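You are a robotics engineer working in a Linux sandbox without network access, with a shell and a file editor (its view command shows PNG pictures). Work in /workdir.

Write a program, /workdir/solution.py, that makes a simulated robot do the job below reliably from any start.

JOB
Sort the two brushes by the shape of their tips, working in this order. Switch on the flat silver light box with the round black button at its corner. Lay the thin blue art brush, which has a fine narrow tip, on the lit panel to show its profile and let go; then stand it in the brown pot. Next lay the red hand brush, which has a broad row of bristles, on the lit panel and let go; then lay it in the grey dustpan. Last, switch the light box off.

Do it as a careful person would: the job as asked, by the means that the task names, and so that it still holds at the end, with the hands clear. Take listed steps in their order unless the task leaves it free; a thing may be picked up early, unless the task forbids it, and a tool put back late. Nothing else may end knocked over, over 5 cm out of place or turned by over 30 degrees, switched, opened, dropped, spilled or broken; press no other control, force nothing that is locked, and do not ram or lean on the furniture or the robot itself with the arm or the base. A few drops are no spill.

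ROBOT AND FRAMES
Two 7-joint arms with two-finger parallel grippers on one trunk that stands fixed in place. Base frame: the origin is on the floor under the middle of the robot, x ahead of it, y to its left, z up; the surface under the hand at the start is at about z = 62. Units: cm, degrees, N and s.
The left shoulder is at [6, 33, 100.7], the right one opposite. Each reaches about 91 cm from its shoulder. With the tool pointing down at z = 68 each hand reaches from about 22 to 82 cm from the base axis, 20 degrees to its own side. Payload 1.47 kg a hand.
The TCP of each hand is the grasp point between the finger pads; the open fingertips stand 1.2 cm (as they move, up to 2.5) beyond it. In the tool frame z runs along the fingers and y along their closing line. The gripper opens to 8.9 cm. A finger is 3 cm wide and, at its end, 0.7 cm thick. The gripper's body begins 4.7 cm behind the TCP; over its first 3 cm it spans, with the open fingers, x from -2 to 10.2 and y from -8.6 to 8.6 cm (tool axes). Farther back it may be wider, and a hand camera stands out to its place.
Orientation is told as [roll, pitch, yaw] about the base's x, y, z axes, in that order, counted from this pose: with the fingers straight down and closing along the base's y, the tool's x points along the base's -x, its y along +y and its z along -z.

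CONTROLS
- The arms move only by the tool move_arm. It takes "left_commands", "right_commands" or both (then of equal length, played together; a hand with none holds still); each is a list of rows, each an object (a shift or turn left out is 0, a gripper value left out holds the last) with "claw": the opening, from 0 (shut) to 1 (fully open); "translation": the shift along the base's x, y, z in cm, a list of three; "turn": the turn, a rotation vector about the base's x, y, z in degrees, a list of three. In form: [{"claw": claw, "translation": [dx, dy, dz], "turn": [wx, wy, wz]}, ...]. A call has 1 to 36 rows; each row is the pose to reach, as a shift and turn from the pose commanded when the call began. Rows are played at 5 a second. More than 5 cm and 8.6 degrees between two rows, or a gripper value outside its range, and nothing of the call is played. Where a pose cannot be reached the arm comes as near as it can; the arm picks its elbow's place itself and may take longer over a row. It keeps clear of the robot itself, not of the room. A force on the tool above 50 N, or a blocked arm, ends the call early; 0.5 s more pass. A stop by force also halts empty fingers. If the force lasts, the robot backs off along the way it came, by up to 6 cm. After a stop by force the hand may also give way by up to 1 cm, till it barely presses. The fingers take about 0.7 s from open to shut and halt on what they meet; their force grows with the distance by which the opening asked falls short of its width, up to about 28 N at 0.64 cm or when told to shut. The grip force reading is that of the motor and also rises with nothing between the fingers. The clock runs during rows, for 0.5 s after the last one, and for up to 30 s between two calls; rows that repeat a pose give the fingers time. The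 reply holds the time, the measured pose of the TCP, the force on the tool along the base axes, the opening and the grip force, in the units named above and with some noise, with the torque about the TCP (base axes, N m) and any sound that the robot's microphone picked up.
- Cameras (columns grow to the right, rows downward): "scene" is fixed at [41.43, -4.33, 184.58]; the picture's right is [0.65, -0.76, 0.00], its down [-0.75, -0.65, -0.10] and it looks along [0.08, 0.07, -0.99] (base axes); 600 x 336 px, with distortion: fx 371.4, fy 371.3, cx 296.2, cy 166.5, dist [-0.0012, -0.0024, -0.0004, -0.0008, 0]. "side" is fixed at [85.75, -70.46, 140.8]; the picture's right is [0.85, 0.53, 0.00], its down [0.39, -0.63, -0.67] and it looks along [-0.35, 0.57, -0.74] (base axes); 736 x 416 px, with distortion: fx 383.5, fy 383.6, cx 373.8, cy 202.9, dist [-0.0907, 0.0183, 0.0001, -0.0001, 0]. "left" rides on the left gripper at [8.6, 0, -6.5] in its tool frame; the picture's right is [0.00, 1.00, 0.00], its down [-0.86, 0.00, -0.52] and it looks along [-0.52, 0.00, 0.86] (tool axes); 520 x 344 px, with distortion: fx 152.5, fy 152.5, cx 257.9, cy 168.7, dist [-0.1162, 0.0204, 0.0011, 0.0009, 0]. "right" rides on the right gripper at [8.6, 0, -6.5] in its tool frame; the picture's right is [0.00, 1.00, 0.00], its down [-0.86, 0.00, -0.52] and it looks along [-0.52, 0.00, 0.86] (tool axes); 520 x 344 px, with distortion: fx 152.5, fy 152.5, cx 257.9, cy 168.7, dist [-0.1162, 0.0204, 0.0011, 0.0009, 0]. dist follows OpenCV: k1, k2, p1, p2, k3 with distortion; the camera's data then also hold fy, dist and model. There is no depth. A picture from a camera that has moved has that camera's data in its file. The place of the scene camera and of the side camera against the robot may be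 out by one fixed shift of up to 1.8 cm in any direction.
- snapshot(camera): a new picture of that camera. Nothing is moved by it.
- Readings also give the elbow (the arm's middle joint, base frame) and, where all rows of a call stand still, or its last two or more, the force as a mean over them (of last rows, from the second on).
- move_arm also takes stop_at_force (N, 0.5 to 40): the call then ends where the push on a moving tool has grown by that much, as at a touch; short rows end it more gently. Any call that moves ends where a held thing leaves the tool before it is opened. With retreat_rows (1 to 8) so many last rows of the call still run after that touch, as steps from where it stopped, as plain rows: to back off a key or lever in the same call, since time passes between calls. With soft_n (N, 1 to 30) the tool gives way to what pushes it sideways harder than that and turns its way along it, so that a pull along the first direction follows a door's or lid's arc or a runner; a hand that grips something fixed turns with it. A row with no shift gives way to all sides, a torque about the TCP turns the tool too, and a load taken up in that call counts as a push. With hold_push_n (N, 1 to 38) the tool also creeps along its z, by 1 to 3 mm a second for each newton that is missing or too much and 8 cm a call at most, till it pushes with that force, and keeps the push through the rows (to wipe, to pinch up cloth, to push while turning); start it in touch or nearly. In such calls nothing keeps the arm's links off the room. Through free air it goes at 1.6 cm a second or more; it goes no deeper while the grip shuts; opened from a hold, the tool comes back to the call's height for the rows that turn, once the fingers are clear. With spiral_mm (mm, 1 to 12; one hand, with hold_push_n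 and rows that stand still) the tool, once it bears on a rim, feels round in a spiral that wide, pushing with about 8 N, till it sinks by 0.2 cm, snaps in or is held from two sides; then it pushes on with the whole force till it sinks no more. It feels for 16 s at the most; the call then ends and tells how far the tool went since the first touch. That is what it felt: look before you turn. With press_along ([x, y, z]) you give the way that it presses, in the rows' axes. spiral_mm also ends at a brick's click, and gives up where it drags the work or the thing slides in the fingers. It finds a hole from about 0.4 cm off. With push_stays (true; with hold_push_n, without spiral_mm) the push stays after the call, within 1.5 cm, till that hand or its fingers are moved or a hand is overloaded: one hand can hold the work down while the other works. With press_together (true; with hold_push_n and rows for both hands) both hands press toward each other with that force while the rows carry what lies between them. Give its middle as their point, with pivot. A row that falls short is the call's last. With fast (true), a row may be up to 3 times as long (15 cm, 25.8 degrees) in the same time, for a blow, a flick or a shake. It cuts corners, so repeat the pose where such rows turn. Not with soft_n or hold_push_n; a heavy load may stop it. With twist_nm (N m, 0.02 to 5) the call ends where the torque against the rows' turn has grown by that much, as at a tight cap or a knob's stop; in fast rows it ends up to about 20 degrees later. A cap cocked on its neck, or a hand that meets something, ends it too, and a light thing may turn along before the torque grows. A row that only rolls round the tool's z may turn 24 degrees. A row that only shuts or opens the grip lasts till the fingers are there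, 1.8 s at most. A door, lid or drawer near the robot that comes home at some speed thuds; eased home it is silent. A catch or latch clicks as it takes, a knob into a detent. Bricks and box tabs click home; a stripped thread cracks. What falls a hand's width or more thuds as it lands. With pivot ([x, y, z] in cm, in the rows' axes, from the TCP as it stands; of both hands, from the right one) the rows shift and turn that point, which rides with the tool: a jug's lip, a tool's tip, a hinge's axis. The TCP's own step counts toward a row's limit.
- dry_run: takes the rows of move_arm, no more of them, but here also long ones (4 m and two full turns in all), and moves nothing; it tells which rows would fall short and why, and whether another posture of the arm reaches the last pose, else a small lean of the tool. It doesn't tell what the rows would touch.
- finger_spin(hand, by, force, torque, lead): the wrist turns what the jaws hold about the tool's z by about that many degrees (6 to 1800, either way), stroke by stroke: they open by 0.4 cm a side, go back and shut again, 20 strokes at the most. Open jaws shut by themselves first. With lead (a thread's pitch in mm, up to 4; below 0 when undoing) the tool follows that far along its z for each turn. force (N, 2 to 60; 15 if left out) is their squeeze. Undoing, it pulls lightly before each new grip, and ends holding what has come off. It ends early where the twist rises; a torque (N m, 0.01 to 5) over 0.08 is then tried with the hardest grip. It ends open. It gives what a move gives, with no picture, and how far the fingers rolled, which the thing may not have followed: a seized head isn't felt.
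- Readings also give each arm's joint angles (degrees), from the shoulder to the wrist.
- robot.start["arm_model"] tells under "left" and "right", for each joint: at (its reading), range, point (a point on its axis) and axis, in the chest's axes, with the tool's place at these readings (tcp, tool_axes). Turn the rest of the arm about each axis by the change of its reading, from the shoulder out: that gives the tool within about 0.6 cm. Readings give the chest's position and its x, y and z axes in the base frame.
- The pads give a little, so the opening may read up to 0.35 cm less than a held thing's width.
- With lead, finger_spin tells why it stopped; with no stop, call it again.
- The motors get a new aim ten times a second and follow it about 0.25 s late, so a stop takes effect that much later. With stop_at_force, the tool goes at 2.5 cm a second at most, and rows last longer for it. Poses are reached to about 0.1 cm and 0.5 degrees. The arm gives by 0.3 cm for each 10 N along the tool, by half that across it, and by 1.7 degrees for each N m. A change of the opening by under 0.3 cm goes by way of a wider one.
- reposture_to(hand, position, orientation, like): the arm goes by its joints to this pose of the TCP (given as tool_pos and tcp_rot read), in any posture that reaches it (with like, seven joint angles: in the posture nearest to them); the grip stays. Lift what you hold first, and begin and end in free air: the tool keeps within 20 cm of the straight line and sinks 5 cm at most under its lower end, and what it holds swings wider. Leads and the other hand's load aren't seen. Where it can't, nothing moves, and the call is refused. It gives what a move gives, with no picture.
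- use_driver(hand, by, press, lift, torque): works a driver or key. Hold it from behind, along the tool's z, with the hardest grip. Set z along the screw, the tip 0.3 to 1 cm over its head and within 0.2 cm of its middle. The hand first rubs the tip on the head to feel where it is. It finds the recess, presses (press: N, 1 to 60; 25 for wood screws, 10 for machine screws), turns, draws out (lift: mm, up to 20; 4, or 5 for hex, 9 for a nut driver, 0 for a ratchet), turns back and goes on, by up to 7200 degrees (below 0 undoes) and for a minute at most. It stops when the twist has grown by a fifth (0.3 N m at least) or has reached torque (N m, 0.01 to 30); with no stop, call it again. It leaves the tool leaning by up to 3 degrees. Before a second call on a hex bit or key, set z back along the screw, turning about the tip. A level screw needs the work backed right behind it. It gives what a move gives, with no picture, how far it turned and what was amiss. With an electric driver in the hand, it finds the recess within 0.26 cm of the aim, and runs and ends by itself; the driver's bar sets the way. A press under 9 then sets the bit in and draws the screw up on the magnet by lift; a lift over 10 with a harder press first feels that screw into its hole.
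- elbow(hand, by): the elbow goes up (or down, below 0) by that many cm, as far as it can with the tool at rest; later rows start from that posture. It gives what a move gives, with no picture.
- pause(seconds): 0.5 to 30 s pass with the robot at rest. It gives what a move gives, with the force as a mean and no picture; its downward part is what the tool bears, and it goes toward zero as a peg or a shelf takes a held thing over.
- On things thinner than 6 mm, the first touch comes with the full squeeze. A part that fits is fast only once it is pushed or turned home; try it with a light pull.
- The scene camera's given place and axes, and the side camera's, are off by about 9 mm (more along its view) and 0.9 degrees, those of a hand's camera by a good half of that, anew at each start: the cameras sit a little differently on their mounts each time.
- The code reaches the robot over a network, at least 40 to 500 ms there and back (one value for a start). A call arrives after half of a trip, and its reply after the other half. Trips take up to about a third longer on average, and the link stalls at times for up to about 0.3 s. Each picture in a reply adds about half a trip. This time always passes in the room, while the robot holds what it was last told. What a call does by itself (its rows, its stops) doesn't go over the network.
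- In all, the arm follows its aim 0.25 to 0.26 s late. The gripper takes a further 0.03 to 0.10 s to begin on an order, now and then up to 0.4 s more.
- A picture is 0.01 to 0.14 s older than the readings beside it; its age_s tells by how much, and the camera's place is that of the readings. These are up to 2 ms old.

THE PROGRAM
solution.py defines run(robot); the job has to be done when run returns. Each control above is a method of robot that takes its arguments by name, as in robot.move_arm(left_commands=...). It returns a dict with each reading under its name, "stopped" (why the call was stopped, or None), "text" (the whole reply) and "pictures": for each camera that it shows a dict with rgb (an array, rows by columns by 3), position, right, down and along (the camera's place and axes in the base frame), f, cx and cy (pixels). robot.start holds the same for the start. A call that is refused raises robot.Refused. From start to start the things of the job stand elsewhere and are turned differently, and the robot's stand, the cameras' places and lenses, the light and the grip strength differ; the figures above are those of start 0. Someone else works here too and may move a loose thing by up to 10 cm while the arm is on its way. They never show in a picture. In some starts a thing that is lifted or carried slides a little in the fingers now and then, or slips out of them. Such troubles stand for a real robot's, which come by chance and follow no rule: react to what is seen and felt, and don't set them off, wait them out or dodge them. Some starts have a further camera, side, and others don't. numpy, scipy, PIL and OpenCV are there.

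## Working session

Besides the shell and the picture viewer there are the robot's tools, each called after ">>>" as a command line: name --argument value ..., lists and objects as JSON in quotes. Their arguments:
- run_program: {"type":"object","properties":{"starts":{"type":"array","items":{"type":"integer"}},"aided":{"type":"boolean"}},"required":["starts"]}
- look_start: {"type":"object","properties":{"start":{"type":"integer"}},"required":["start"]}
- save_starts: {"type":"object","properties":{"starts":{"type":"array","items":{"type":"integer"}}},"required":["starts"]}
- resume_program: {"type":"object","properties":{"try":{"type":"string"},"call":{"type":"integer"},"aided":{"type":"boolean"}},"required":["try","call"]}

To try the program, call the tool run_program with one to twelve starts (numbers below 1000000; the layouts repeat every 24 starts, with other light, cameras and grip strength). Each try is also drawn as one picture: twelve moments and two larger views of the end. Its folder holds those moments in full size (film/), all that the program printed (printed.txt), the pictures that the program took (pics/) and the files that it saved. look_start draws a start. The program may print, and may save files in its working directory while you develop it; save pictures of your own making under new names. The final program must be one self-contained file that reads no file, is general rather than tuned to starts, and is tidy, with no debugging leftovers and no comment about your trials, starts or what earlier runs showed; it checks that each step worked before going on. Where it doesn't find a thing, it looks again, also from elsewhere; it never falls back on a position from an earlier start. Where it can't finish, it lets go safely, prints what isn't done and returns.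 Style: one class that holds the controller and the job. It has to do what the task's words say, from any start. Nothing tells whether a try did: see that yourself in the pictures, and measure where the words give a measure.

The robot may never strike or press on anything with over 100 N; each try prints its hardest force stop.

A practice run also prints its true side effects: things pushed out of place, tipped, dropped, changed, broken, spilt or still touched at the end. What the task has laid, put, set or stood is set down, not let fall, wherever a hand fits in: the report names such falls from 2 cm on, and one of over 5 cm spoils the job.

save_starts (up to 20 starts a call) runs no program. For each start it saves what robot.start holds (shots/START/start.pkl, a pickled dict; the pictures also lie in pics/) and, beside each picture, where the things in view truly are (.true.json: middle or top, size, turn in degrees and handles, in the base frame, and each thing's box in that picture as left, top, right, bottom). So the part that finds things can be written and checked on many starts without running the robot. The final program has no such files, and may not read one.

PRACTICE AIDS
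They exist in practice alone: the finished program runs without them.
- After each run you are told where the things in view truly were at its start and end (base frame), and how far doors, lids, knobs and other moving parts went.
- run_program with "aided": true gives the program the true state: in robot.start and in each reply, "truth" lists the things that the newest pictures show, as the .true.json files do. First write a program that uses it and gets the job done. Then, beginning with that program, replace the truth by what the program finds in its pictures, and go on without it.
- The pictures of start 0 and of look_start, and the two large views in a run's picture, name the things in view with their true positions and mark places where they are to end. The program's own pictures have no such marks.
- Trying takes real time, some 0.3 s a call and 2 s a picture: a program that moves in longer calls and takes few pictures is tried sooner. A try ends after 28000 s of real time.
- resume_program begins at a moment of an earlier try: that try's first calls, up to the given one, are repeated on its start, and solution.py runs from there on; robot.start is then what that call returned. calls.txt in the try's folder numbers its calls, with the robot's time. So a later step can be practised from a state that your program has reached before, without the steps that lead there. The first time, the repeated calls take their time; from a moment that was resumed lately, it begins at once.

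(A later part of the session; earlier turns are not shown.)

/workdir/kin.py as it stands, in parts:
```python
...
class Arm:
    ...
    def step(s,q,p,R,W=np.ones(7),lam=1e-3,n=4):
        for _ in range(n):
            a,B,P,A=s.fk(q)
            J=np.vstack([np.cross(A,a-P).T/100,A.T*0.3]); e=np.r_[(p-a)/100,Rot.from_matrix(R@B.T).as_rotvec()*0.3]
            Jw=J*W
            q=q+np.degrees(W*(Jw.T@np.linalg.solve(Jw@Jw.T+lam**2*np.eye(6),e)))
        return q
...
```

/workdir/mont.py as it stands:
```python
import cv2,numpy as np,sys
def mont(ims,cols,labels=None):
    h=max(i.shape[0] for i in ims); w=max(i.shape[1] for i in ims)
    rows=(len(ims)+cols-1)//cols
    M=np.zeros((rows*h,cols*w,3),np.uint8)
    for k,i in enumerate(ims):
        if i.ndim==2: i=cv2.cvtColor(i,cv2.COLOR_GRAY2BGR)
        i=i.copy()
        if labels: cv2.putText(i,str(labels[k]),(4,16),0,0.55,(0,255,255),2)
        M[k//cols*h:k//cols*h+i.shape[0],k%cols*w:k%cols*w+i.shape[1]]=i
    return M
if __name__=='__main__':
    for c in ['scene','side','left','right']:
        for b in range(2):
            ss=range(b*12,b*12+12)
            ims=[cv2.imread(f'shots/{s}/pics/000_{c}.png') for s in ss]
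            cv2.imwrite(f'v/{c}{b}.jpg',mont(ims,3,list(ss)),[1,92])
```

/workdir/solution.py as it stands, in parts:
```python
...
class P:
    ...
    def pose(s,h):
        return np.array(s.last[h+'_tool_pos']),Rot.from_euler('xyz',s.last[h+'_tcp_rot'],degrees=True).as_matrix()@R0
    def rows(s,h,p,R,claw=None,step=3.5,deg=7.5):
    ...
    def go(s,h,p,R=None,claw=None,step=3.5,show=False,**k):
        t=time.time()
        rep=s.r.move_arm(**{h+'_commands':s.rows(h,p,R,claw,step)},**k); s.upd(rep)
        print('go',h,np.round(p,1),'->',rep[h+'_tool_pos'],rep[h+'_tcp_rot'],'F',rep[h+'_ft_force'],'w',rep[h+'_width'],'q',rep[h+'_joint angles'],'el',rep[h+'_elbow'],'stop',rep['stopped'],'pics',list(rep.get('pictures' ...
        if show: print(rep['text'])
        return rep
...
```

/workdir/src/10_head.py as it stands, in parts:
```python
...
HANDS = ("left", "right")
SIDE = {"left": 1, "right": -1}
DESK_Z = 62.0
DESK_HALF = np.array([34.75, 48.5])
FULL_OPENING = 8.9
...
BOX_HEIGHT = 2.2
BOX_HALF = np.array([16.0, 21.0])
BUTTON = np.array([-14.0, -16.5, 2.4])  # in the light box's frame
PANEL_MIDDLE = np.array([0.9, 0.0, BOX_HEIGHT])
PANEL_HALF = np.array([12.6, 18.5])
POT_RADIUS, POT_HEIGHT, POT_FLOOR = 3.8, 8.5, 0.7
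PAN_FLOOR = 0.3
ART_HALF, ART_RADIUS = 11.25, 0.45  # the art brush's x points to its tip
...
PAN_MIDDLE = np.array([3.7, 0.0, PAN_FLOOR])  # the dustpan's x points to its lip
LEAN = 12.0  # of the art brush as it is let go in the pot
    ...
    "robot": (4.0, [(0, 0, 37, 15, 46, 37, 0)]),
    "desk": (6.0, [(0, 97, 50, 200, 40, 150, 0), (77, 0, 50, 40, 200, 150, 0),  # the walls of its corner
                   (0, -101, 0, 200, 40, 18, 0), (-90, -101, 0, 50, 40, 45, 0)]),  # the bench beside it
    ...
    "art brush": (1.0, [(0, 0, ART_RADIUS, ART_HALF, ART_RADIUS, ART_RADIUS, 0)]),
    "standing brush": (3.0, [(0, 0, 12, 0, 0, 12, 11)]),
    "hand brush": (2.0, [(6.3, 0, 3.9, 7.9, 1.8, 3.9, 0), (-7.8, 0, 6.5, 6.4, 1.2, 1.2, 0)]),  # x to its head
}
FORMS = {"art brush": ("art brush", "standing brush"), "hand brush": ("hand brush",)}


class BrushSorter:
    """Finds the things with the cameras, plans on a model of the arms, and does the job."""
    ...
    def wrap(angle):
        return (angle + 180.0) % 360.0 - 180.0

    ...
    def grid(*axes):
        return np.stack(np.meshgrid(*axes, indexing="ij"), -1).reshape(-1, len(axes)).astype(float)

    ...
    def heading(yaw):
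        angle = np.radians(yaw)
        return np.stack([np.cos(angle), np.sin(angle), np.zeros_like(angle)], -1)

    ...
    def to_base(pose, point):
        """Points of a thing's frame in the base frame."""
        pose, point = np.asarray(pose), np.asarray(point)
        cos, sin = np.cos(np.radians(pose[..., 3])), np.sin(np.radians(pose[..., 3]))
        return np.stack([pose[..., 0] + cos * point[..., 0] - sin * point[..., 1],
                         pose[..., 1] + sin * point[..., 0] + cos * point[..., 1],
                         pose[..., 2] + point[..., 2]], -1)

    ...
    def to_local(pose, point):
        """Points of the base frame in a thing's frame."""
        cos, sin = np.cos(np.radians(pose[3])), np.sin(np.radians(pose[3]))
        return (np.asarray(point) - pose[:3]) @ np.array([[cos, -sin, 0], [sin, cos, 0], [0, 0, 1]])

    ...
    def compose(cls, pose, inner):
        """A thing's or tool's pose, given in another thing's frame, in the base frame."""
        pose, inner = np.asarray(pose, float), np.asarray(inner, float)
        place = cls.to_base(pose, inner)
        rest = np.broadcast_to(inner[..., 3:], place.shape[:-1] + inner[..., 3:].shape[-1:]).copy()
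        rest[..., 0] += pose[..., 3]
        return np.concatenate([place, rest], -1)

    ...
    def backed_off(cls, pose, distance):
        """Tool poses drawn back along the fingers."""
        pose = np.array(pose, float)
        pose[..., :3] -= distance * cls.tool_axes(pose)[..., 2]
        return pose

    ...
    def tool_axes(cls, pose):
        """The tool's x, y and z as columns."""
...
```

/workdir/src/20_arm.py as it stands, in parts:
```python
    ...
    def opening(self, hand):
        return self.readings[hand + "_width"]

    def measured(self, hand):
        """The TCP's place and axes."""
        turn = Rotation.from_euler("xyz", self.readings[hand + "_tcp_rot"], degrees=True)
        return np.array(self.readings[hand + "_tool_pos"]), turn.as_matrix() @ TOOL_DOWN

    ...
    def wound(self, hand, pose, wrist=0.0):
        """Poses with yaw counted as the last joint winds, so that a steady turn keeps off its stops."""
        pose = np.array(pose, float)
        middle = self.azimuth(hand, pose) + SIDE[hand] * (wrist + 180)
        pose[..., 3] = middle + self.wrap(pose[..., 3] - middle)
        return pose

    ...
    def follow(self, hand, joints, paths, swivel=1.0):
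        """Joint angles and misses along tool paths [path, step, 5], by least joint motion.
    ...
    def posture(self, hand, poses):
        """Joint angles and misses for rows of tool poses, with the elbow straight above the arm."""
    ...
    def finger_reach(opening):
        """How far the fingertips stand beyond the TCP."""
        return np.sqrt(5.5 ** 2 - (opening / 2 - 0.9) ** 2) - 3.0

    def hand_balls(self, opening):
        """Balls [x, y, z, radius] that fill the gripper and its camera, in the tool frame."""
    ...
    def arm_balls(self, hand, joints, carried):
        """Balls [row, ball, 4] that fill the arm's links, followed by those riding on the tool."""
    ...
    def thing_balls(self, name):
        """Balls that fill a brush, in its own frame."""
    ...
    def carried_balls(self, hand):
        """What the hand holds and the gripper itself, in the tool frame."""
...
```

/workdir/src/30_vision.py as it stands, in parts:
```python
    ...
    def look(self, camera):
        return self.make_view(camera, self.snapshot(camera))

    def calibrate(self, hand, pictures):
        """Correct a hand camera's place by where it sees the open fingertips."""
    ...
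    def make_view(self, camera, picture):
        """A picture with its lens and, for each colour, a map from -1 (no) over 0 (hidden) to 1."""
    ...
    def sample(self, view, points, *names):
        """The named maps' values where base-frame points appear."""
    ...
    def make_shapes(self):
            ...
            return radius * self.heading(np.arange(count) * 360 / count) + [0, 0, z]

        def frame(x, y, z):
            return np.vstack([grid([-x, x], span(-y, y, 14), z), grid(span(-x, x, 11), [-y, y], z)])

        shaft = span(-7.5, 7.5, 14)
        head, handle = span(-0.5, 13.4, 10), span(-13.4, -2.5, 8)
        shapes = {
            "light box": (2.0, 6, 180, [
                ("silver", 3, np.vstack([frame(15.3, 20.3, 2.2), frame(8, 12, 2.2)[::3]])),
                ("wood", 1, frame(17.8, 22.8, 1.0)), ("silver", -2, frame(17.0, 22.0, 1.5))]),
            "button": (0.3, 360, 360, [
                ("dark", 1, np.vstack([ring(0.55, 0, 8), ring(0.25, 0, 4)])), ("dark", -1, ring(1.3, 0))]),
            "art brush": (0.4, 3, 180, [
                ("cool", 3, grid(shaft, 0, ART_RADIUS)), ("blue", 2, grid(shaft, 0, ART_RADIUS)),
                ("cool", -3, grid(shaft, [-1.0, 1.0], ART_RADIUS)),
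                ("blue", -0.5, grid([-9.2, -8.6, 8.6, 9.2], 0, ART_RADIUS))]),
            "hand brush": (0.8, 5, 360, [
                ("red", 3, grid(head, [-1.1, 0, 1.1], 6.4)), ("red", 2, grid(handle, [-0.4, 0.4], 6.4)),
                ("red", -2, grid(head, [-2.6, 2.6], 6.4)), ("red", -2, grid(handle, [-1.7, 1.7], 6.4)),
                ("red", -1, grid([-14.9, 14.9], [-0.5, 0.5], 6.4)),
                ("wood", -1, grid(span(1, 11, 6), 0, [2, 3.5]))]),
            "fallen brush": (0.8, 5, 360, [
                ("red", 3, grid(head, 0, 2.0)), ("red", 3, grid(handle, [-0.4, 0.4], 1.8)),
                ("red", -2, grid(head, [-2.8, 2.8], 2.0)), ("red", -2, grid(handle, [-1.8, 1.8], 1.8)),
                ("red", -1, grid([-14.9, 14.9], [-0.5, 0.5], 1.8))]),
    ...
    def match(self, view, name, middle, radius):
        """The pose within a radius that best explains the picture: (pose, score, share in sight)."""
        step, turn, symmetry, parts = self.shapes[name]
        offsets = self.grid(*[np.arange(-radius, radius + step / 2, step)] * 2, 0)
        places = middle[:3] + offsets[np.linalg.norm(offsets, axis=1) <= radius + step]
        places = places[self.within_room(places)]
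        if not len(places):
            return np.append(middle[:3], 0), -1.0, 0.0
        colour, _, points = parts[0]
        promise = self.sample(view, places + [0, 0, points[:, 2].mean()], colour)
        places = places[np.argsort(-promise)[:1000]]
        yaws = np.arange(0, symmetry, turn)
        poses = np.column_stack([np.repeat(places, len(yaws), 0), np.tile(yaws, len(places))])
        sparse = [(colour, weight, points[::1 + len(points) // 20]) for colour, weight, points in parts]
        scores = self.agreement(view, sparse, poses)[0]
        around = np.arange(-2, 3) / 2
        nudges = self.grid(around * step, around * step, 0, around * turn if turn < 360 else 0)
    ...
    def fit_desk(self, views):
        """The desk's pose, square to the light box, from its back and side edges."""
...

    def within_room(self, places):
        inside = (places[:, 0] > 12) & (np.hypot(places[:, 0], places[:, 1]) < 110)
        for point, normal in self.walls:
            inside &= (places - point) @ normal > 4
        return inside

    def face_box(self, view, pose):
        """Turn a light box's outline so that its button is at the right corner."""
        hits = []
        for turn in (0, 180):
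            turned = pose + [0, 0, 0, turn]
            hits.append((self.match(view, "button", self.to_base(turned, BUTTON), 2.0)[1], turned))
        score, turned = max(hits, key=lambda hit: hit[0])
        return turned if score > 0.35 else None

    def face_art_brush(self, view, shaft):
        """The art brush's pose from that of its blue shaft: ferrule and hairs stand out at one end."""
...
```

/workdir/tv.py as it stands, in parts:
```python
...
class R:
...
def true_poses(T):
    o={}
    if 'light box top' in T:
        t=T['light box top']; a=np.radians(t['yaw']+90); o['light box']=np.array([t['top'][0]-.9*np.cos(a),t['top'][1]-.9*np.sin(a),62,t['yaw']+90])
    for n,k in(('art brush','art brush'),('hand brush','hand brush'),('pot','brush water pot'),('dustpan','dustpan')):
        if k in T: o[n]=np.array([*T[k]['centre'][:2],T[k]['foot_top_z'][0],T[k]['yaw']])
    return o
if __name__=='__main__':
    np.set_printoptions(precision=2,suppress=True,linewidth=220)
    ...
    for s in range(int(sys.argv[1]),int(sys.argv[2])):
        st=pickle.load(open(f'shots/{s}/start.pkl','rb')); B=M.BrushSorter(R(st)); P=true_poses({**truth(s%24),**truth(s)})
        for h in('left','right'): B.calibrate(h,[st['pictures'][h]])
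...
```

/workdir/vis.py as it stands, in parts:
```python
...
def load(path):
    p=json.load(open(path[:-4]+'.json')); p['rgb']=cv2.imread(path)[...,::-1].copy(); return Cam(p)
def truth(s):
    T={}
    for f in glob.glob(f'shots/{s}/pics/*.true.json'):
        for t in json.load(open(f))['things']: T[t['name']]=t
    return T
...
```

```bash
cd /workdir; python3 - <<'E'
p='src/10_head.py'; s=open(p).read()
s=s.replace("(77, 0, 50, 40","(76, 0, 50, 40")
s=s.replace('''FORMS = {"art brush": ("art brush", "standing brush"), "hand brush": ("hand brush",)}
''','''FORMS = {"art brush": ("art brush",), "hand brush": ("hand brush",)}
LEAST_SCORE = {"light box": 0.4, "art brush": 0.21, "hand brush": 0.45, "pot": 0.4, "dustpan": 0.38}
TOO_COSTLY = 14.0
''')
open(p,'w').write(s)

p='src/30_vision.py'; s=open(p).read()
s=s.replace('''        places = middle[:3] + offsets[np.linalg.norm(offsets, axis=1) <= radius + step]
        places = places[self.within_room(places)]
''','''        places = middle[:3] + offsets[np.linalg.norm(offsets, axis=1) <= radius + step]
        places = places[self.on_desk(places, 3.0)]
        if name != "button":
            places[:, 2] = self.ground(places) if name != "light box" else DESK_Z
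''')
a=s.index("    def within_room("); b=s.index("    def face_box")
s=s[:a]+'''    def on_desk(self, places, beyond):
        if "desk" not in self.things:
            return (places[..., 0] > 12) & (np.hypot(places[..., 0], places[..., 1]) < 110)
        return (np.abs(self.to_local(self.things["desk"], places)[..., :2]) < DESK_HALF + beyond).all(-1)

    def ground(self, places):
        """The height of the desk or the light box under these places."""
        on_box = (np.abs(self.to_local(self.things["light box"], places)[..., :2]) < BOX_HALF).all(-1)
        return DESK_Z + BOX_HEIGHT * on_box

'''+s[b:]
s=s.rstrip('\n')+'''

    def find_lamp(self, views):
        """Keep clear of the dark red shade over the desk: the space that looks so from every side."""
        points = self.to_base(self.things["desk"], self.grid(
            np.arange(-30, 36, 1.5), np.arange(-48, 55, 1.5), np.arange(20, 52, 1.5)))
        votes = np.array([self.sample(view, points, "maroon") for view in views])
        hull = points[((votes > 0.3).sum(0) >= 2) & (votes > -0.3).all(0)]
        if len(hull) < 40:
            return False
        middle = np.median(hull, 0)
        hull = hull[np.linalg.norm(hull - middle, axis=1) < 13]
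        self.things["lamp"] = np.append(hull.mean(0), 0)
        self.solids["lamp"] = (5.0, [(0, 0, 1, 0, 0, 9, 8)])
        return True

    def spot(self, view, name, reach=None):
        """Look for a thing in a picture, within reach of where it was or anywhere: (form, pose, score)."""
        middle, radius = (self.things[name], reach) if reach else (np.array([45, 0, DESK_Z]), 95)
        hits = [(form, *self.match(view, form, middle, radius)) for form in FORMS.get(name, [name])]
        form, pose, score, share = max(hits, key=lambda hit: hit[2])
        if score < LEAST_SCORE[name] or share < 0.6:
            return None
        if form == "light box":
            pose = self.face_box(view, pose)
        elif form == "art brush":
            pose = self.face_art_brush(view, pose)
        return None if pose is None else (form, pose, score)

    def notice(self, views, name, reach=None):
        """Update a thing's pose from the best of these pictures; tells whether any showed it."""
        found = []
        for view in views:
            hit = self.spot(view, name, reach)
            if hit:
                distance = np.linalg.norm(hit[1][:3] - view["origin"])
                doubt = 0.3 + 0.0006 * distance ** 2 if view["camera"] in HANDS else 3.0
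                found.append((hit[2] - 0.05 * doubt, doubt, *hit[:2]))
        if not found:
            return False
        _, doubt, form, pose = max(found, key=lambda hit: hit[0])
        known = self.doubt.get(name, np.inf)
        if doubt <= known + 0.3 or np.linalg.norm((pose - self.things[name])[:2]) > doubt + known:
            self.things[name], self.form[name], self.doubt[name] = pose, form, doubt
        return True

'''
open(p,'w').write(s)
E
cat > src/40_plan.py <<'E'
    # ------------------------------------------------------------------ planning

    @staticmethod
    def strain(gap, margin):
        """A cost that starts where a gap falls under its margin and is 10 where none is left."""
        return 10 * np.maximum(1 - gap / margin, 0) ** 2

    def crowding(self, balls, without=()):
        """The cost of each row of balls for coming near the room and the things."""
        cost = np.zeros(len(balls))
        balls = balls.astype(np.float32)
        for name, pose in self.things.items():
            if name in without or name == self.held:
                continue
            margin, blocks = self.solids[self.form.get(name, name)]
            local = self.to_local(pose, balls[..., :3]).astype(np.float32)
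            gap = np.inf
            for block in np.array(blocks, np.float32):
                beyond = np.maximum(np.abs(local - block[:3]) - block[3:6], 0)
                flat = np.maximum(np.hypot(beyond[..., 0], beyond[..., 1]) - block[6], 0)
                gap = np.minimum(gap, np.hypot(flat, beyond[..., 2]))
            cost += self.strain((gap - balls[..., 3]).min(1), margin)
        return cost

    def awkwardness(self, hand, joints, misses, carried, without=()):
        """The cost of rows of joint angles: reach, joint stops, the other arm, the room and the things."""
        low, high = self.arms[hand]["range"].T
        room = np.minimum(joints - low, high - joints)
        room[:, 3] = np.minimum(joints[:, 3] - 40, room[:, 3])
        balls = self.arm_balls(hand, joints, carried)
        other = self.resting_balls(HANDS[hand == "left"])
        apart = np.linalg.norm(balls[:, ::2, None, :3] - other[:, :3], axis=3) - balls[:, ::2, None, 3] - other[:, 3]
        return (self.strain(room, 22).sum(1) + 10 * misses + self.strain(apart.min((1, 2)), 8)
                + self.crowding(balls, without))

    def rest_pose(self, hand, tilt=0.0):
        """A pose out of the way, from which the hand camera overlooks the desk."""
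        yaw = self.wrap(self.things["desk"][3])
        wrist = self.arms[hand]["points"][1] + 28 * self.heading(yaw) + [0, 0, 26]
        return self.backed_off([*wrist, yaw + SIDE[hand] * 28, tilt], -25)

    def resting_balls(self, hand):
        joints = self.posture(hand, self.rest_pose(hand)[None])[0]
        return self.arm_balls(hand, joints, np.array([[0, 0, -5, 8.0], [0, 0, -15, 7.0]]))[0]

    def pose_cost(self, hand, poses, opening, without):
        """The cost of working at tool poses (any array of them), coming in along the fingers."""
        cost = 0.0
        for distance in (0, 5, HOVER):
            near = self.backed_off(poses.reshape(-1, 5), distance)
            cost = np.maximum(cost, self.awkwardness(
                hand, *self.posture(hand, near), self.hand_balls(opening), without))
        return cost.reshape(poses.shape[:-1])

    def grasps(self, name):
        """Ways to hold a brush, as tool poses in its frame, and how much each is disliked."""
        if name == "art brush":
            ways = np.vstack([self.grid(np.arange(-7, 7, 1.5), [0, 180], [-22, 0, 20]),
                              self.grid([0.5, 2], 0, STANDING_TILTS)])
            along, flip, tilt = ways.T
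            height, dislike = 0.12, np.abs(along + 0.5) * 0.12 + np.abs(tilt) * 0.015
        else:
            along, flip, tilt = self.grid([1, 3, 5.5], [0, 180], [-30, -15, 0, 15, 25]).T
            height, dislike = 3.8, np.abs(along - 3) * 0.4 + np.abs(tilt) * 0.03
        grasps = np.column_stack([along, 0 * along, 0 * along, flip, tilt])
        grasps[:, 2] = height + FINGER_CORNER * np.abs(np.sin(np.radians(tilt)))
        return self.backed_off(grasps, self.finger_reach(WIDTH[name])), dislike

    def places(self, name, target):
        """Poses at which a brush can be laid on the panel or in the dustpan, and their costs."""
        balls = self.thing_balls(name)
        if target == "light box":
            local = self.grid(np.arange(-9, 6, 2.0), np.arange(-12, 13, 3.0), BOX_HEIGHT, np.arange(0, 360, 15))
            cost = self.strain(self.panel_margin(name, local), 3.5)
        else:
            local = self.grid(np.arange(3, 11, 1.0), np.arange(-6, 7, 1.0), PAN_FLOOR, np.arange(0, 360, 10))
            cost = 0.06 * np.sum((local[:, :2] - PAN_MIDDLE[:2]) ** 2, 1)
        places = self.compose(self.things[target], local[cost < 4])
        middles = self.to_base(places[:, None], balls[:, :3])
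        placed = np.dstack([middles, np.broadcast_to(balls[:, 3], middles.shape[:2])])
        cost = cost[cost < 4] + self.crowding(placed, (name, "light box") if target == "light box" else (name,))
        good = np.flatnonzero(cost < cost.min() + 1.5)
        good = good[np.random.default_rng(0).permutation(len(good))[:140]]
        return places[good], cost[good]

    def panel_margin(self, name, local):
        """How far a brush at these poses in the light box's frame lies inside the panel's edge."""
        balls = self.thing_balls(name)
        middles = self.to_base(local[..., None, :], balls[:, :3]) - PANEL_MIDDLE
        return (PANEL_HALF - np.abs(middles[..., :2]) - balls[:, 3:]).min((-1, -2))

    def standing_poses(self, grasps, yaws):
        """Tool poses [grasp, yaw] that put the art brush's butt on the pot's floor, leaning ahead."""
        lean = np.radians(LEAN)
        along, above = grasps[:, :1] + ART_HALF, grasps[:, 2:3] - ART_RADIUS
        local = np.zeros((len(grasps), len(yaws), 5))
        local[..., 0] = 0.4 + along * np.sin(lean) - above * np.cos(lean)
        local[..., 2] = POT_FLOOR + along * np.cos(lean) + above * np.sin(lean)
        local[..., 4] = grasps[:, 4:] + 90 - LEAN
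        return self.compose(np.column_stack([np.tile(self.things["pot"][:3], (len(yaws), 1)), yaws]), local)

    def endings(self, hand, name, target, grasps):
        """For each grasp, tool poses that bring a brush to the target, and their costs."""
        if target == "pot":
            poses = self.standing_poses(grasps, np.arange(0, 360, 15))
            fit = np.flatnonzero((grasps[:, 3] == 0) & (grasps[:, 4] <= max(STANDING_TILTS)))
            cost = np.full(poses.shape[:2], 99.0)
            if len(fit):
                cost[fit] = np.maximum(*[self.pose_cost(hand, poses[fit] + [0, 0, rise, 0, 0], JAWS[name], [name])
                                         for rise in (0, POT_HEIGHT + 2)])
            return poses, cost
        places, cost = self.places(name, target)
        poses = self.compose(places, grasps[:, None])
        without = (name, "light box") if target == "light box" else (name,)
        return poses, cost + self.pose_cost(hand, poses, JAWS[name], without)

    def onward_cost(self, name):
        """For each place on the panel, the least cost of taking a brush from there to where it belongs."""
        grasps, dislike = self.grasps(name)
        places = self.places(name, "light box")[0]
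        best = []
        for hand in HANDS:
            ending = dislike + self.endings(hand, name, HOME[name], grasps)[1].min(1)
            fit = np.argsort(ending)[:12]
            poses = self.compose(places, grasps[fit, None])
            best.append((ending[fit, None] + self.pose_cost(hand, poses, JAWS[name], (name, "light box"))).min(0))
        return np.min(best, 0)

    def plan_grasp(self, name, target):
        """The hand and grasp that best take a brush from where it lies to the target, and the cost."""
        grasps, dislike = self.grasps(name)
        thing = self.things[name]
        without = (name, "light box") if thing[2] > DESK_Z + 1 else (name,)
        onward = self.onward_cost(name) if target == "light box" else 0
        plans = []
        for hand in HANDS:
            poses = self.wound(hand, self.compose(thing, grasps))
            taking = dislike + self.pose_cost(hand, poses, JAWS[name], without)
            fit = np.argsort(taking)[:16 if target == "light box" else None]
            ends, cost = self.endings(hand, name, target, grasps[fit])
            cost = taking[fit] + (cost + onward + self.detour(hand, poses[fit, None], ends)).min(1)
            plans.append((cost.min(), hand, grasps[fit[cost.argmin()]]))
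        return min(plans, key=lambda plan: plan[0])

    def plan_ending(self, target):
        """The tool pose at which the held brush is best put down at the target, and the cost."""
        hand, name = self.holder, self.held
        ends, cost = self.endings(hand, name, target, self.grasp[None])
        cost = cost[0] + self.detour(hand, self.pose(hand), ends[0])
        if target == "light box":
            cost += self.onward_cost(name)
        return cost.min(), ends[0, cost.argmin()]

    def detour(self, hand, start, ends):
        """A small cost for long ways and turns."""
        change = self.wound(hand, ends) - start
        return 0.02 * np.linalg.norm(change[..., :2], axis=-1) + 0.006 * np.abs(change[..., 3])

    def route(self, hand, goal):
        """The corners of a clear way for the tool from where it is to the goal."""
        start, goal = self.pose(hand), self.wound(hand, goal)
        middle = (start + goal) / 2
        routes = []
        for rise in (None, 0, 4, 9, 16):
            for aside in np.vstack([np.zeros(3), *[r * self.heading(np.arange(0, 360, 60)) for r in (9, 20)]]):
                corners = np.array([start, start, middle + [*aside, 0, 0], goal, goal])
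                if rise is not None:
                    corners[1:4, 2] = max(start[2], goal[2]) + rise
                routes.append(corners)
                if aside.any() and rise in (0, 9):
                    routes.append(np.array([start, [*corners[2, :3], *start[3:]], corners[2],
                                            [*corners[2, :3], *goal[3:]], goal]))
        routes = np.array(routes)
        part = np.linspace(0, 1, 9)[1:, None]
        paths = (routes[:, :-1, None] * (1 - part) + routes[:, 1:, None] * part).reshape(len(routes), -1, 5)
        joints, misses = self.follow(hand, self.joints(hand), paths)
        cost = self.awkwardness(hand, joints.reshape(-1, 7), 0.3 * misses.ravel(), self.carried_balls(hand))
        cost = cost.reshape(len(routes), -1)
        if hand == self.holder:
            cost += 1.5 * ~self.on_desk(paths[..., :3], -6.0)
        length = np.linalg.norm(np.diff(routes[..., :3], axis=1), axis=2).sum(1)
        best = (cost.max(1) + 2 * cost.mean(1) + 0.03 * length).argmin()
        if cost[best].max() > max(TOO_COSTLY, cost[best, 0] + 2):
            raise RuntimeError(f"no clear way for the {hand} hand")
        return routes[best, 1:]

E
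cat > src/50_move.py <<'E'
    # ------------------------------------------------------------------ moving

    def send(self, hand, poses, opening=None, **options):
        """Play tool poses as the rows of one call; returns why it was stopped, or None."""
        tcp, tool = self.measured(hand)
        turns = Rotation.from_matrix(self.tool_axes(poses) @ tool.T).as_rotvec(degrees=True)
        rows = [{"translation": (pose[:3] - tcp).tolist(), "turn": turn.tolist()} for pose, turn in zip(poses, turns)]
        if opening is not None:
            rows = [dict(row, claw=opening / FULL_OPENING) for row in rows]
        self.readings.update(self.robot.move_arm(**{hand + "_commands": rows}, **options))
        self.check_hold()
        return self.readings["stopped"]

    def glide(self, hand, corners, opening=None):
        """Move through free air along tool poses, starting and stopping gently."""
        corners = np.vstack([self.pose(hand), corners])
        change = np.diff(corners, axis=0)
        stride = 2.5 if hand == self.holder else 4.0
        rows = np.maximum(np.linalg.norm(change[:, :3], axis=1) / stride, np.linalg.norm(change[:, 3:], axis=1) / 7.5)
        marks = np.append(0, np.cumsum(rows + 1e-6))
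        calls = int(np.ceil(marks[-1] / 21))
        share = marks[-1] / calls
        speed = np.array([0.25, 0.5, 0.75] + [1] * int(np.ceil(max(share - 3, 0))) + [0.75, 0.5, 0.25, 0])
        for call in range(calls):
            times = share * (call + np.cumsum(speed) / speed.sum())
            poses = np.column_stack([np.interp(times, marks, column) for column in corners.T])
            if self.send(hand, poses, opening):
                raise RuntimeError(f"the {hand} arm was stopped on its way")
        if np.linalg.norm(self.pose(hand)[:3] - corners[-1, :3]) > 1.0:
            raise RuntimeError(f"the {hand} arm fell short")

    def creep(self, hand, goal, force):
        """Move straight to a tool pose, slowing toward its end; tells whether a touch ended the move."""
        start, goal = self.pose(hand), self.wound(hand, goal, self.joints(hand)[6])
        length = max(np.linalg.norm((goal - start)[:3]), 0.1)
        left = np.concatenate([np.arange(length - 0.3, 1.6, -max(0.5, length / 26)), np.arange(1.4, -0.1, -0.2)])
        poses = goal + (start - goal) * np.clip(left / length, 0, 1)[:, None]
        return bool(self.send(hand, poses, stop_at_force=force))

    def set_jaws(self, hand, opening, rows=1):
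        """Open or shut the fingers with the tool at rest; more rows make it slower."""
        openings = np.linspace(self.opening(hand), opening, rows + 1)[1:]
        commands = [{"claw": float(np.clip(value / FULL_OPENING, 0, 1))} for value in openings]
        self.readings.update(self.robot.move_arm(**{hand + "_commands": commands}))

    def check_hold(self):
        if self.held and self.opening(self.holder) < LEAST_WIDTH[self.held]:
            name = self.held
            self.let_go()
            raise RuntimeError(f"the {name} is not in the fingers")

    def let_go(self):
        """Note that the held brush now lies about where the hand is."""
        self.things[self.held][:2] = self.pose(self.holder)[:2]
        self.doubt[self.held] = np.inf
        self.holder = self.held = self.grasp = None

    def unswivel(self, hand):
        """Bring the elbow back above the arm if it has swung out to a side."""
        if abs(self.joints(hand)[2]) > 40:
            like = self.posture(hand, self.pose(hand)[None])[0][0]
            like[6] = np.clip(like[6], -165, 165)
            try:
                self.readings.update(self.robot.reposture_to(
                    hand=hand, position=self.readings[hand + "_tool_pos"],
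                    orientation=self.readings[hand + "_tcp_rot"], like=like.tolist()))
            except self.robot.Refused:
                pass

    def travel(self, hand, goal, opening=None):
        self.glide(hand, self.route(hand, goal), opening)

    def rest(self, hand):
        goal = self.rest_pose(hand)
        if np.abs(self.pose(hand) - self.wound(hand, goal)).max() > 2:
            self.travel(hand, goal, None if hand == self.holder else FULL_OPENING)
            if hand != self.holder:
                self.unswivel(hand)

    def reach(self, hand, goal, opening=None):
        """Send a hand to a pose, with the other one out of its way."""
        self.rest(HANDS[hand == "left"])
        self.travel(hand, goal, opening)

E
cat > src/60_job.py <<'E'
    # ------------------------------------------------------------------ the job

    def survey(self):
        """Find the light box, the desk, the lamp and the things to sort."""
        pictures = self.robot.start["pictures"]
        for hand in HANDS:
            self.calibrate(hand, [pictures[hand]])
        views = [self.make_view(camera, pictures[camera]) for camera in ("scene", *HANDS)]
        if not self.notice(views, "light box"):
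            raise RuntimeError("the light box was not found")
        self.things["desk"] = self.fit_desk(views)
        for name in MOVABLE:
            self.notice(views, name)
        for hand in HANDS:
            self.unswivel(hand)
            self.travel(hand, self.rest_pose(hand, 28))
        self.find_lamp([self.look(camera) for camera in ("scene", *HANDS)])

    def search(self, name):
        """Find a thing anywhere on the desk, from more and more places."""
        for hand in HANDS:
            self.rest(hand)
        if self.notice([self.look(camera) for camera in ("scene", *HANDS)], name):
            return
        raise RuntimeError(f"the {name} was not found")

    def close_look(self, hand, name):
        """Look from a hand at a thing and what stands round it; returns the picture."""
        view = self.look(hand)
        for other in MOVABLE:
            if other not in (name, self.held) and other in self.things:
                self.notice([view], other, 12)
        if not self.notice([view], name, 13):
            self.doubt[name] = np.inf
            raise RuntimeError(f"the {name} is no longer where it was")
        return view

    def lit(self, view):
        """Whether the panel shines."""
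        points = self.to_base(self.things["light box"], self.grid(np.linspace(-9, 11, 9), np.linspace(-16, 16, 13), BOX_HEIGHT))
        tone, seen = self.sample(view, points, "tone", "seen")
        self.glow = np.median(tone[seen > 0.9].mean(1))
        return self.glow > 0.75

    def switch(self, on):
        """Press the button with shut fingers until the panel is as wanted."""
        def presses():
            button = self.to_base(self.things["light box"], BUTTON)
            return self.backed_off(self.grid(*button, np.arange(0, 360, 15), 0), self.finger_reach(0))

        plans = []
        for hand in HANDS:
            cost = self.pose_cost(hand, presses(), 0, ["light box"]) + self.detour(hand, self.pose(hand), presses())
            cost += 0.01 * np.abs(self.wrap(presses()[:, 3] - self.things["light box"][3] - 40))
            plans.append((cost.min(), hand, cost.argmin()))
        _, hand, best = min(plans)
        self.reach(hand, self.backed_off(presses()[best], HOVER + 6), 0)
        view = self.close_look(hand, "light box")
        if self.lit(view) == on:
            return
        button, score, _ = self.match(view, "button", self.to_base(self.things["light box"], BUTTON), 2.0)
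        if score < 0.35:
            raise RuntimeError("the button was not found")
        press = presses()[best]
        press[:2] = button[:2]
        self.glide(hand, [self.wound(hand, self.backed_off(press, 3))])
        self.creep(hand, self.backed_off(press, -0.7), 5.0)
        self.glide(hand, [self.wound(hand, self.backed_off(press, HOVER + 6))])
        if self.lit(self.look(hand)) != on:
            raise RuntimeError("the light box did not switch")

    def pick(self, name, target):
        """Take a brush in a way that suits the target."""
        if self.doubt.get(name, np.inf) == np.inf:
            self.search(name)
        for _ in range(4):
            cost, hand, grasp = self.plan_grasp(name, target)
            if cost > 2 * TOO_COSTLY:
                raise RuntimeError(f"no way to take the {name}")
            planned = self.compose(self.things[name], grasp)
            self.reach(hand, self.backed_off(planned, HOVER), JAWS[name])
            self.close_look(hand, name)
            pose = self.compose(self.things[name], grasp)
            if np.linalg.norm((pose - planned)[:3]) < 1.5 and abs(self.wrap(pose[3] - planned[3])) < 8:
                break
        else:
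            raise RuntimeError(f"the {name} was not seen to lie still")
        pose = self.wound(hand, pose, self.joints(hand)[6])
        self.glide(hand, [self.backed_off(pose, HOVER - 3)])
        if self.creep(hand, pose, 3.0) and self.pose(hand)[2] > pose[2] + 0.6:
            self.doubt[name] = np.inf
            raise RuntimeError(f"the fingers met something above the {name}")
        self.set_jaws(hand, 0, 4)
        self.holder, self.held, self.grasp = hand, name, grasp
        self.check_hold()
        self.glide(hand, [self.pose(hand) + [0, 0, 4, 0, 0]])

    def release(self, hand):
        name = self.held
        self.let_go()
        self.set_jaws(hand, JAWS[name], 4)
        self.glide(hand, [self.backed_off(self.pose(hand), HOVER)])

    def lay(self, name, target):
        """Lay a brush on the panel or in the dustpan, let go, and see that it lies there."""
        if not self.held:
            self.pick(name, target)
        hand = self.holder
        for _ in range(4):
            cost, pose = self.plan_ending(target)
            if cost > 2 * TOO_COSTLY:
                raise RuntimeError(f"no way to lay the {name} down")
            planned = self.things[target].copy()
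            self.reach(hand, pose + [0, 0, 10, 0, 0])
            self.close_look(hand, target)
            if np.linalg.norm((self.things[target] - planned)[:2]) < 1.0:
                break
        self.creep(hand, pose - [0, 0, 0.1, 0, 0], 2.5)
        self.release(hand)
        self.close_look(hand, name)

    def stand(self, name, target):
        """Stand the art brush in the pot, tip up, let go, and see that it stands there."""
        if not self.held:
            self.pick(name, target)
        hand = self.holder
        for _ in range(4):
            cost, pose = self.plan_ending(target)
            if cost > 2 * TOO_COSTLY:
                raise RuntimeError(f"no way to stand the {name} up")
            planned = self.things[target].copy()
            self.reach(hand, pose + [0, 0, POT_HEIGHT + 3, 0, 0])
            self.close_look(hand, target)
            shift = (self.things[target] - planned)[:2]
            if np.linalg.norm(shift) < 2.0:
                break
        pose[:2] += shift
        self.glide(hand, [self.wound(hand, pose + [0, 0, POT_HEIGHT + 1, 0, 0])])
        self.creep(hand, pose, 2.0)
        self.look(hand)
        self.release(hand)
        self.look(hand)
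        self.things[name], self.form[name] = self.things[target].copy(), "standing brush"

    def recover(self):
        """Raise the hands off whatever they are near."""
        for hand in HANDS:
            pose = self.pose(hand)
            if pose[2] < DESK_Z + 14:
                self.glide(hand, [pose + [0, 0, DESK_Z + 16 - pose[2], 0, 0]])

    def persist(self, step, *arguments):
        for _ in range(5):
            try:
                self.recover()
                step(*arguments)
                return True
            except (RuntimeError, self.robot.Refused) as trouble:
                print("Trying again:", trouble)
        return False

    def run(self):
        steps = [("find the things", self.survey),
                 ("switch the light box on", self.switch, True),
                 ("lay the art brush on the lit panel", self.lay, "art brush", "light box"),
                 ("stand the art brush in the pot", self.stand, "art brush", "pot"),
                 ("lay the hand brush on the lit panel", self.lay, "hand brush", "light box"),
                 ("lay the hand brush in the dustpan", self.lay, "hand brush", "dustpan"),
                 ("switch the light box off", self.switch, False)]
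        while steps and self.persist(*steps[0][1:]):
            steps.pop(0)
        for hand in HANDS:
            self.persist(self.rest, hand)
        print("Not done: " + "; ".join(step[0] for step in steps) if steps else "The job is done.")


def run(robot):
    BrushSorter(robot).run()
E
python3 - <<'E'
p='/workdir/src/10_head.py'; s=open(p).read()
s=s.replace('''TOO_COSTLY = 14.0
''','''TOO_COSTLY = 14.0
MOVABLE = ("pot", "dustpan", "hand brush", "art brush")
HOME = {"art brush": "pot", "hand brush": "dustpan"}
WIDTH = {"art brush": 0.9, "hand brush": 3.6}
LEAST_WIDTH = {"art brush": 0.2, "hand brush": 1.2}
JAWS = {"art brush": 3.0, "hand brush": 6.4}
STANDING_TILTS = (-32, -42)
FINGER_CORNER = 1.3
HOVER = 12.0
''')
open(p,'w').write(s)
E
cat > debug_tail.py <<'E'


# ---- development wrapper
import time as _time, traceback as _tb
np.set_printoptions(precision=1, suppress=True, linewidth=200)
_NAMES = {"art brush": "art brush", "hand brush": "hand brush", "pot": "brush water pot", "dustpan": "dustpan", "light box": "light box"}
class _Spy:
    def __init__(s, robot):
        s._r = robot; s.start = robot.start; s.Refused = robot.Refused; s.n = 0; s.T = {}; s.note(robot.start)
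    def note(s, rep):
        t = rep.get("truth") or []
        s.fresh = {x["name"] for x in t}
        for x in t: s.T[x["name"]] = x
    def __getattr__(s, k):
        f = getattr(s._r, k)
        def g(**a):
            s.n += 1
            try: rep = f(**a)
            except s.Refused as e:
                print(f"#{s.n} {k} REFUSED {str(e)[:200]}"); raise
            if k == "snapshot":
                s.note(rep); print(f"#{s.n} snap {a['camera']}")
            else:
                h = a.get("hand") or ("left" if "left_commands" in a else "right")
                heard = [l for l in rep["text"].splitlines() if "heard" in l]
                print(f"#{s.n} {k[:4]} {h[0]} t{rep['time_s']:.0f} p{rep[h+'_tool_pos']} r{rep[h+'_tcp_rot']} F{rep[h+'_ft_force']} w{rep[h+'_width']} q{np.round(rep[h+'_joint angles']).astype(int).tolist()}", (rep["stopped"] or "")[:110], *heard)
            return rep
        return g
def _wrap(name, show):
    f = getattr(BrushSorter, name)
    def g(self, *a, **k):
        t = _time.process_time(); r = f(self, *a, **k); show(self, a, r, _time.process_time() - t); return r
    setattr(BrushSorter, name, g)
def _noticed(self, a, r, t):
    n = a[1]; T = self.robot.T.get(_NAMES[n]); txt = ""
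    if r and T and T.get("centre") and _NAMES[n] in self.robot.fresh:
        p = self.things[n]; txt = f"err {np.array(p[:2]) - T['centre'][:2]} {self.wrap(p[3] - T['yaw'] - 90 * (n == 'light box')) * (n != 'pot'):.0f} tilt {T.get('tilt')}"
    print(f"   {n}: {r} {self.things.get(n)} {self.form.get(n) if self.form.get(n) != n else ''} d{self.doubt.get(n, 99):.1f} sc {self._sc} {txt}"); self._sc = []
def _matched(self, a, r, t):
    if a[1] != "button": self._sc.append(round(r[1], 2))
BrushSorter._sc = []
_wrap("match", _matched); _wrap("notice", _noticed)
for _n in ("plan_grasp", "plan_ending", "find_lamp", "lit"):
    _wrap(_n, lambda self, a, r, t, n=_n: print(f"   {n} {[x for x in a if isinstance(x, str)]} -> {r} {self.things.get('lamp') if n == 'find_lamp' else ''} {getattr(self, 'glow', '') if n == 'lit' else ''} ({t:.1f}s)"))
def run(robot):
    try: BrushSorter(_Spy(robot)).run()
    except Exception: _tb.print_exc()
E
cat > build.sh <<'E'
#!/bin/bash
cd /workdir
if [ "$1" = final ]; then cat src/*.py > solution.py; else cat src/*.py debug_tail.py > solution.py; fi
python3 -c "import solution" && wc -l solution.py
E
chmod +x build.sh; ./build.sh
cat > tp.py <<'E'
# offline planning test with true poses
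import sys,time,pickle,glob,types,numpy as np
from vis import truth
src=''.join(open(f).read() for f in sorted(glob.glob('src/*.py')))
M=types.ModuleType('m'); exec(src,M.__dict__)
from tv import R,true_poses
np.set_printoptions(precision=1,suppress=True,linewidth=220)
def setup(s):
    st=pickle.load(open(f'shots/{s}/start.pkl','rb')); B=M.BrushSorter(R(st)); P=true_poses({**truth(s+24),**truth(s)})
    B.things.update(P); bx=P['light box']; B.things['desk']=B.compose(bx,[1,-3,0,0]); B.things['lamp']=B.compose(bx,[-2,25,37,0]); B.solids['lamp']=(5.0,[(0,0,1,0,0,9,8)])
    return B
def put(B,h,pose):
    pose=B.wound(h,pose); q=B.posture(h,pose[None])[0][0]
    B.readings[h+'_joint angles']=q; B.readings[h+'_tool_pos']=pose[:3]; B.readings[h+'_tcp_rot']=[0,-pose[4],pose[3]]
if __name__=='__main__':
  for s in map(int,sys.argv[1:]):
    B=setup(s); t=time.time(); print('==',s)
    for h in M.HANDS: put(B,h,B.rest_pose(h))
    for name,target in (('art brush','light box'),('art brush','pot'),('hand brush','light box'),('hand brush','dustpan')):
        c,h,g=B.plan_grasp(name,target); pk=B.compose(B.things[name],g); B.readings[h+'_width']=M.JAWS[name]
        try:
            r1=B.route(h,B.backed_off(pk,12)); put(B,h,pk+[0,0,4,0,0]); B.holder,B.held,B.grasp=h,name,g
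            c2,e=B.plan_ending(target); r2=B.route(h,e+[0,0,11,0,0])
        except RuntimeError as x: print('  FAIL',x); break
        ang=e[3]-g[3]; new=np.array([0,0,0,ang]); new[:3]=e[:3]-B.to_base(new,g[:3])
        print(f'  {h[0]} {c:.1f} {c2:.1f} g{g} end{B.wound(h,e)} q4 {B.posture(h,e[None])[0][0,3]:.0f}', B.to_local(B.things[target],new[:3])[:2], round(B.wrap(ang-B.things[target][3])), 'via',r2[1])
        B.things[name]=new; B.holder=B.held=None
        if target=='pot': B.things[name]=B.things['pot']; B.form[name]='standing brush'
        put(B,h,B.rest_pose(h))
    print('  %.1fs'%(time.time()-t))
E
python3 tp.py 0 2 12 15
```

```text
1087 solution.py
== 0
  l 2.4 2.3 g[ -1.   -0.    2.6 180.    0. ] end[66.5 10.9 66.8 60.   0. ] q4 78 [-1.  0.] -120 via [ 47.4  17.6  77.8 160.5   0. ]
  l 2.4 1.7 g[  2.2   0.    2.8   0.  -42. ] end[ 37.6  52.8  76.3 180.   36. ] q4 118 [-0.7  1.1] -57 via [ 41.3  13.1  91.3 210.   -3. ]
  l 1.6 1.6 g[  3.    0.    6.2 180.    0. ] end[62.   7.  70.4 90.   0. ] q4 89 [-5.  0.] -90 via [51.5  3.5 76.8 90.   0. ]
  r 2.1 2.0 g[3.  0.  6.2 0.  0. ] end[  62.6  -30.    68.5 -123.     0. ] q4 103 [5. 4.] -110 via [  62.3  -11.5   77.  -106.5    0. ]
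  6.1s
== 2
  l 3.9 3.5 g[  1.4   0.    2.9   0.  -22. ] end[ 76.8   3.7  67.1 150.  -22. ] q4 58 [1. 3.] 150 via [ 59.8   4.6  78.1 110.5 -22. ]
  l 2.3 1.3 g[  2.2   0.    2.8   0.  -42. ] end[58.1 44.2 76.3 75.  36. ] q4 119 [-0.9  0.9] -44 via [ 47.1  24.2  79.2 112.5  -3. ]
  r 2.7 2.2 g[  3.6  -0.    6.5 180.   15. ] end[  70.    -3.6   70.7 -270.    15. ] q4 63 [-7.  0.] -90 via [  60.5   -7.1   77.1 -270.    15. ]
  r 2.4 2.0 g[  3.6   0.    6.5   0.  -15. ] end[  64.7  -41.7   68.8 -117.   -15. ] q4 99 [5. 4.] -110 via [  67.4  -22.6   77.2 -103.5  -15. ]
  5.8s
== 12
  l 2.4 1.2 g[ -5.5  -0.    2.6 180.    0. ] end[ 65.6   2.3  66.8 105.    0. ] q4 67 [-5. -3.] -75 via [53.7  7.1 77.8 96.   0. ]
  r 1.9 1.3 g[  1.8   0.    2.9   0.  -32. ] end[48.8 19.5 76.  30.  46. ] q4 97 [-0.7  0.8] -50 via [ 62.6  -0.4  79.1 -22.5   7. ]
  r 1.5 1.5 g[  3.    0.    6.2 180.    0. ] end[  67.    -3.    70.4 -270.     0. ] q4 65 [-5.  0.] -90 via [  66.5  -23.8   81.4 -270.     0. ]
  r 1.9 1.9 g[  3.    0.    6.2 180.    0. ] end[  71.2  -39.7   68.5 -290.     0. ] q4 75 [5. 4.] -110 via [  69.1  -21.4   77.  -280.     0. ]
  6.0s
== 15
  r 1.4 1.3 g[-1.  -0.   2.6  0.   0. ] end[  49.3  -45.1   66.8 -120.     0. ] q4 131 [-5. -3.] -75 via [  48.4  -22.3   86.8 -124.5    0. ]
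  r 2.1 1.5 g[  1.8   0.    2.9   0.  -32. ] end[ 70.5  -7.3  76.  -30.   46. ] q4 86 [-0.2  1.1] -80 via [ 54.7 -19.6  87.  -75.    7. ]
  r 2.7 1.7 g[ 2.4  0.   6.5  0.  15. ] end[  56.3  -52.6   70.7 -135.    15. ] q4 103 [ 5. -0.] -90 via [  47.4  -51.9   81.7 -135.    15. ]
  r 1.9 1.9 g[  3.    0.    6.2 180.    0. ] end[  36.9  -82.9   68.5 -340.     0. ] q4 98 [5. 4.] -110 via [  46.4  -68.    77.  -327.5    0. ]
  6.1s
```

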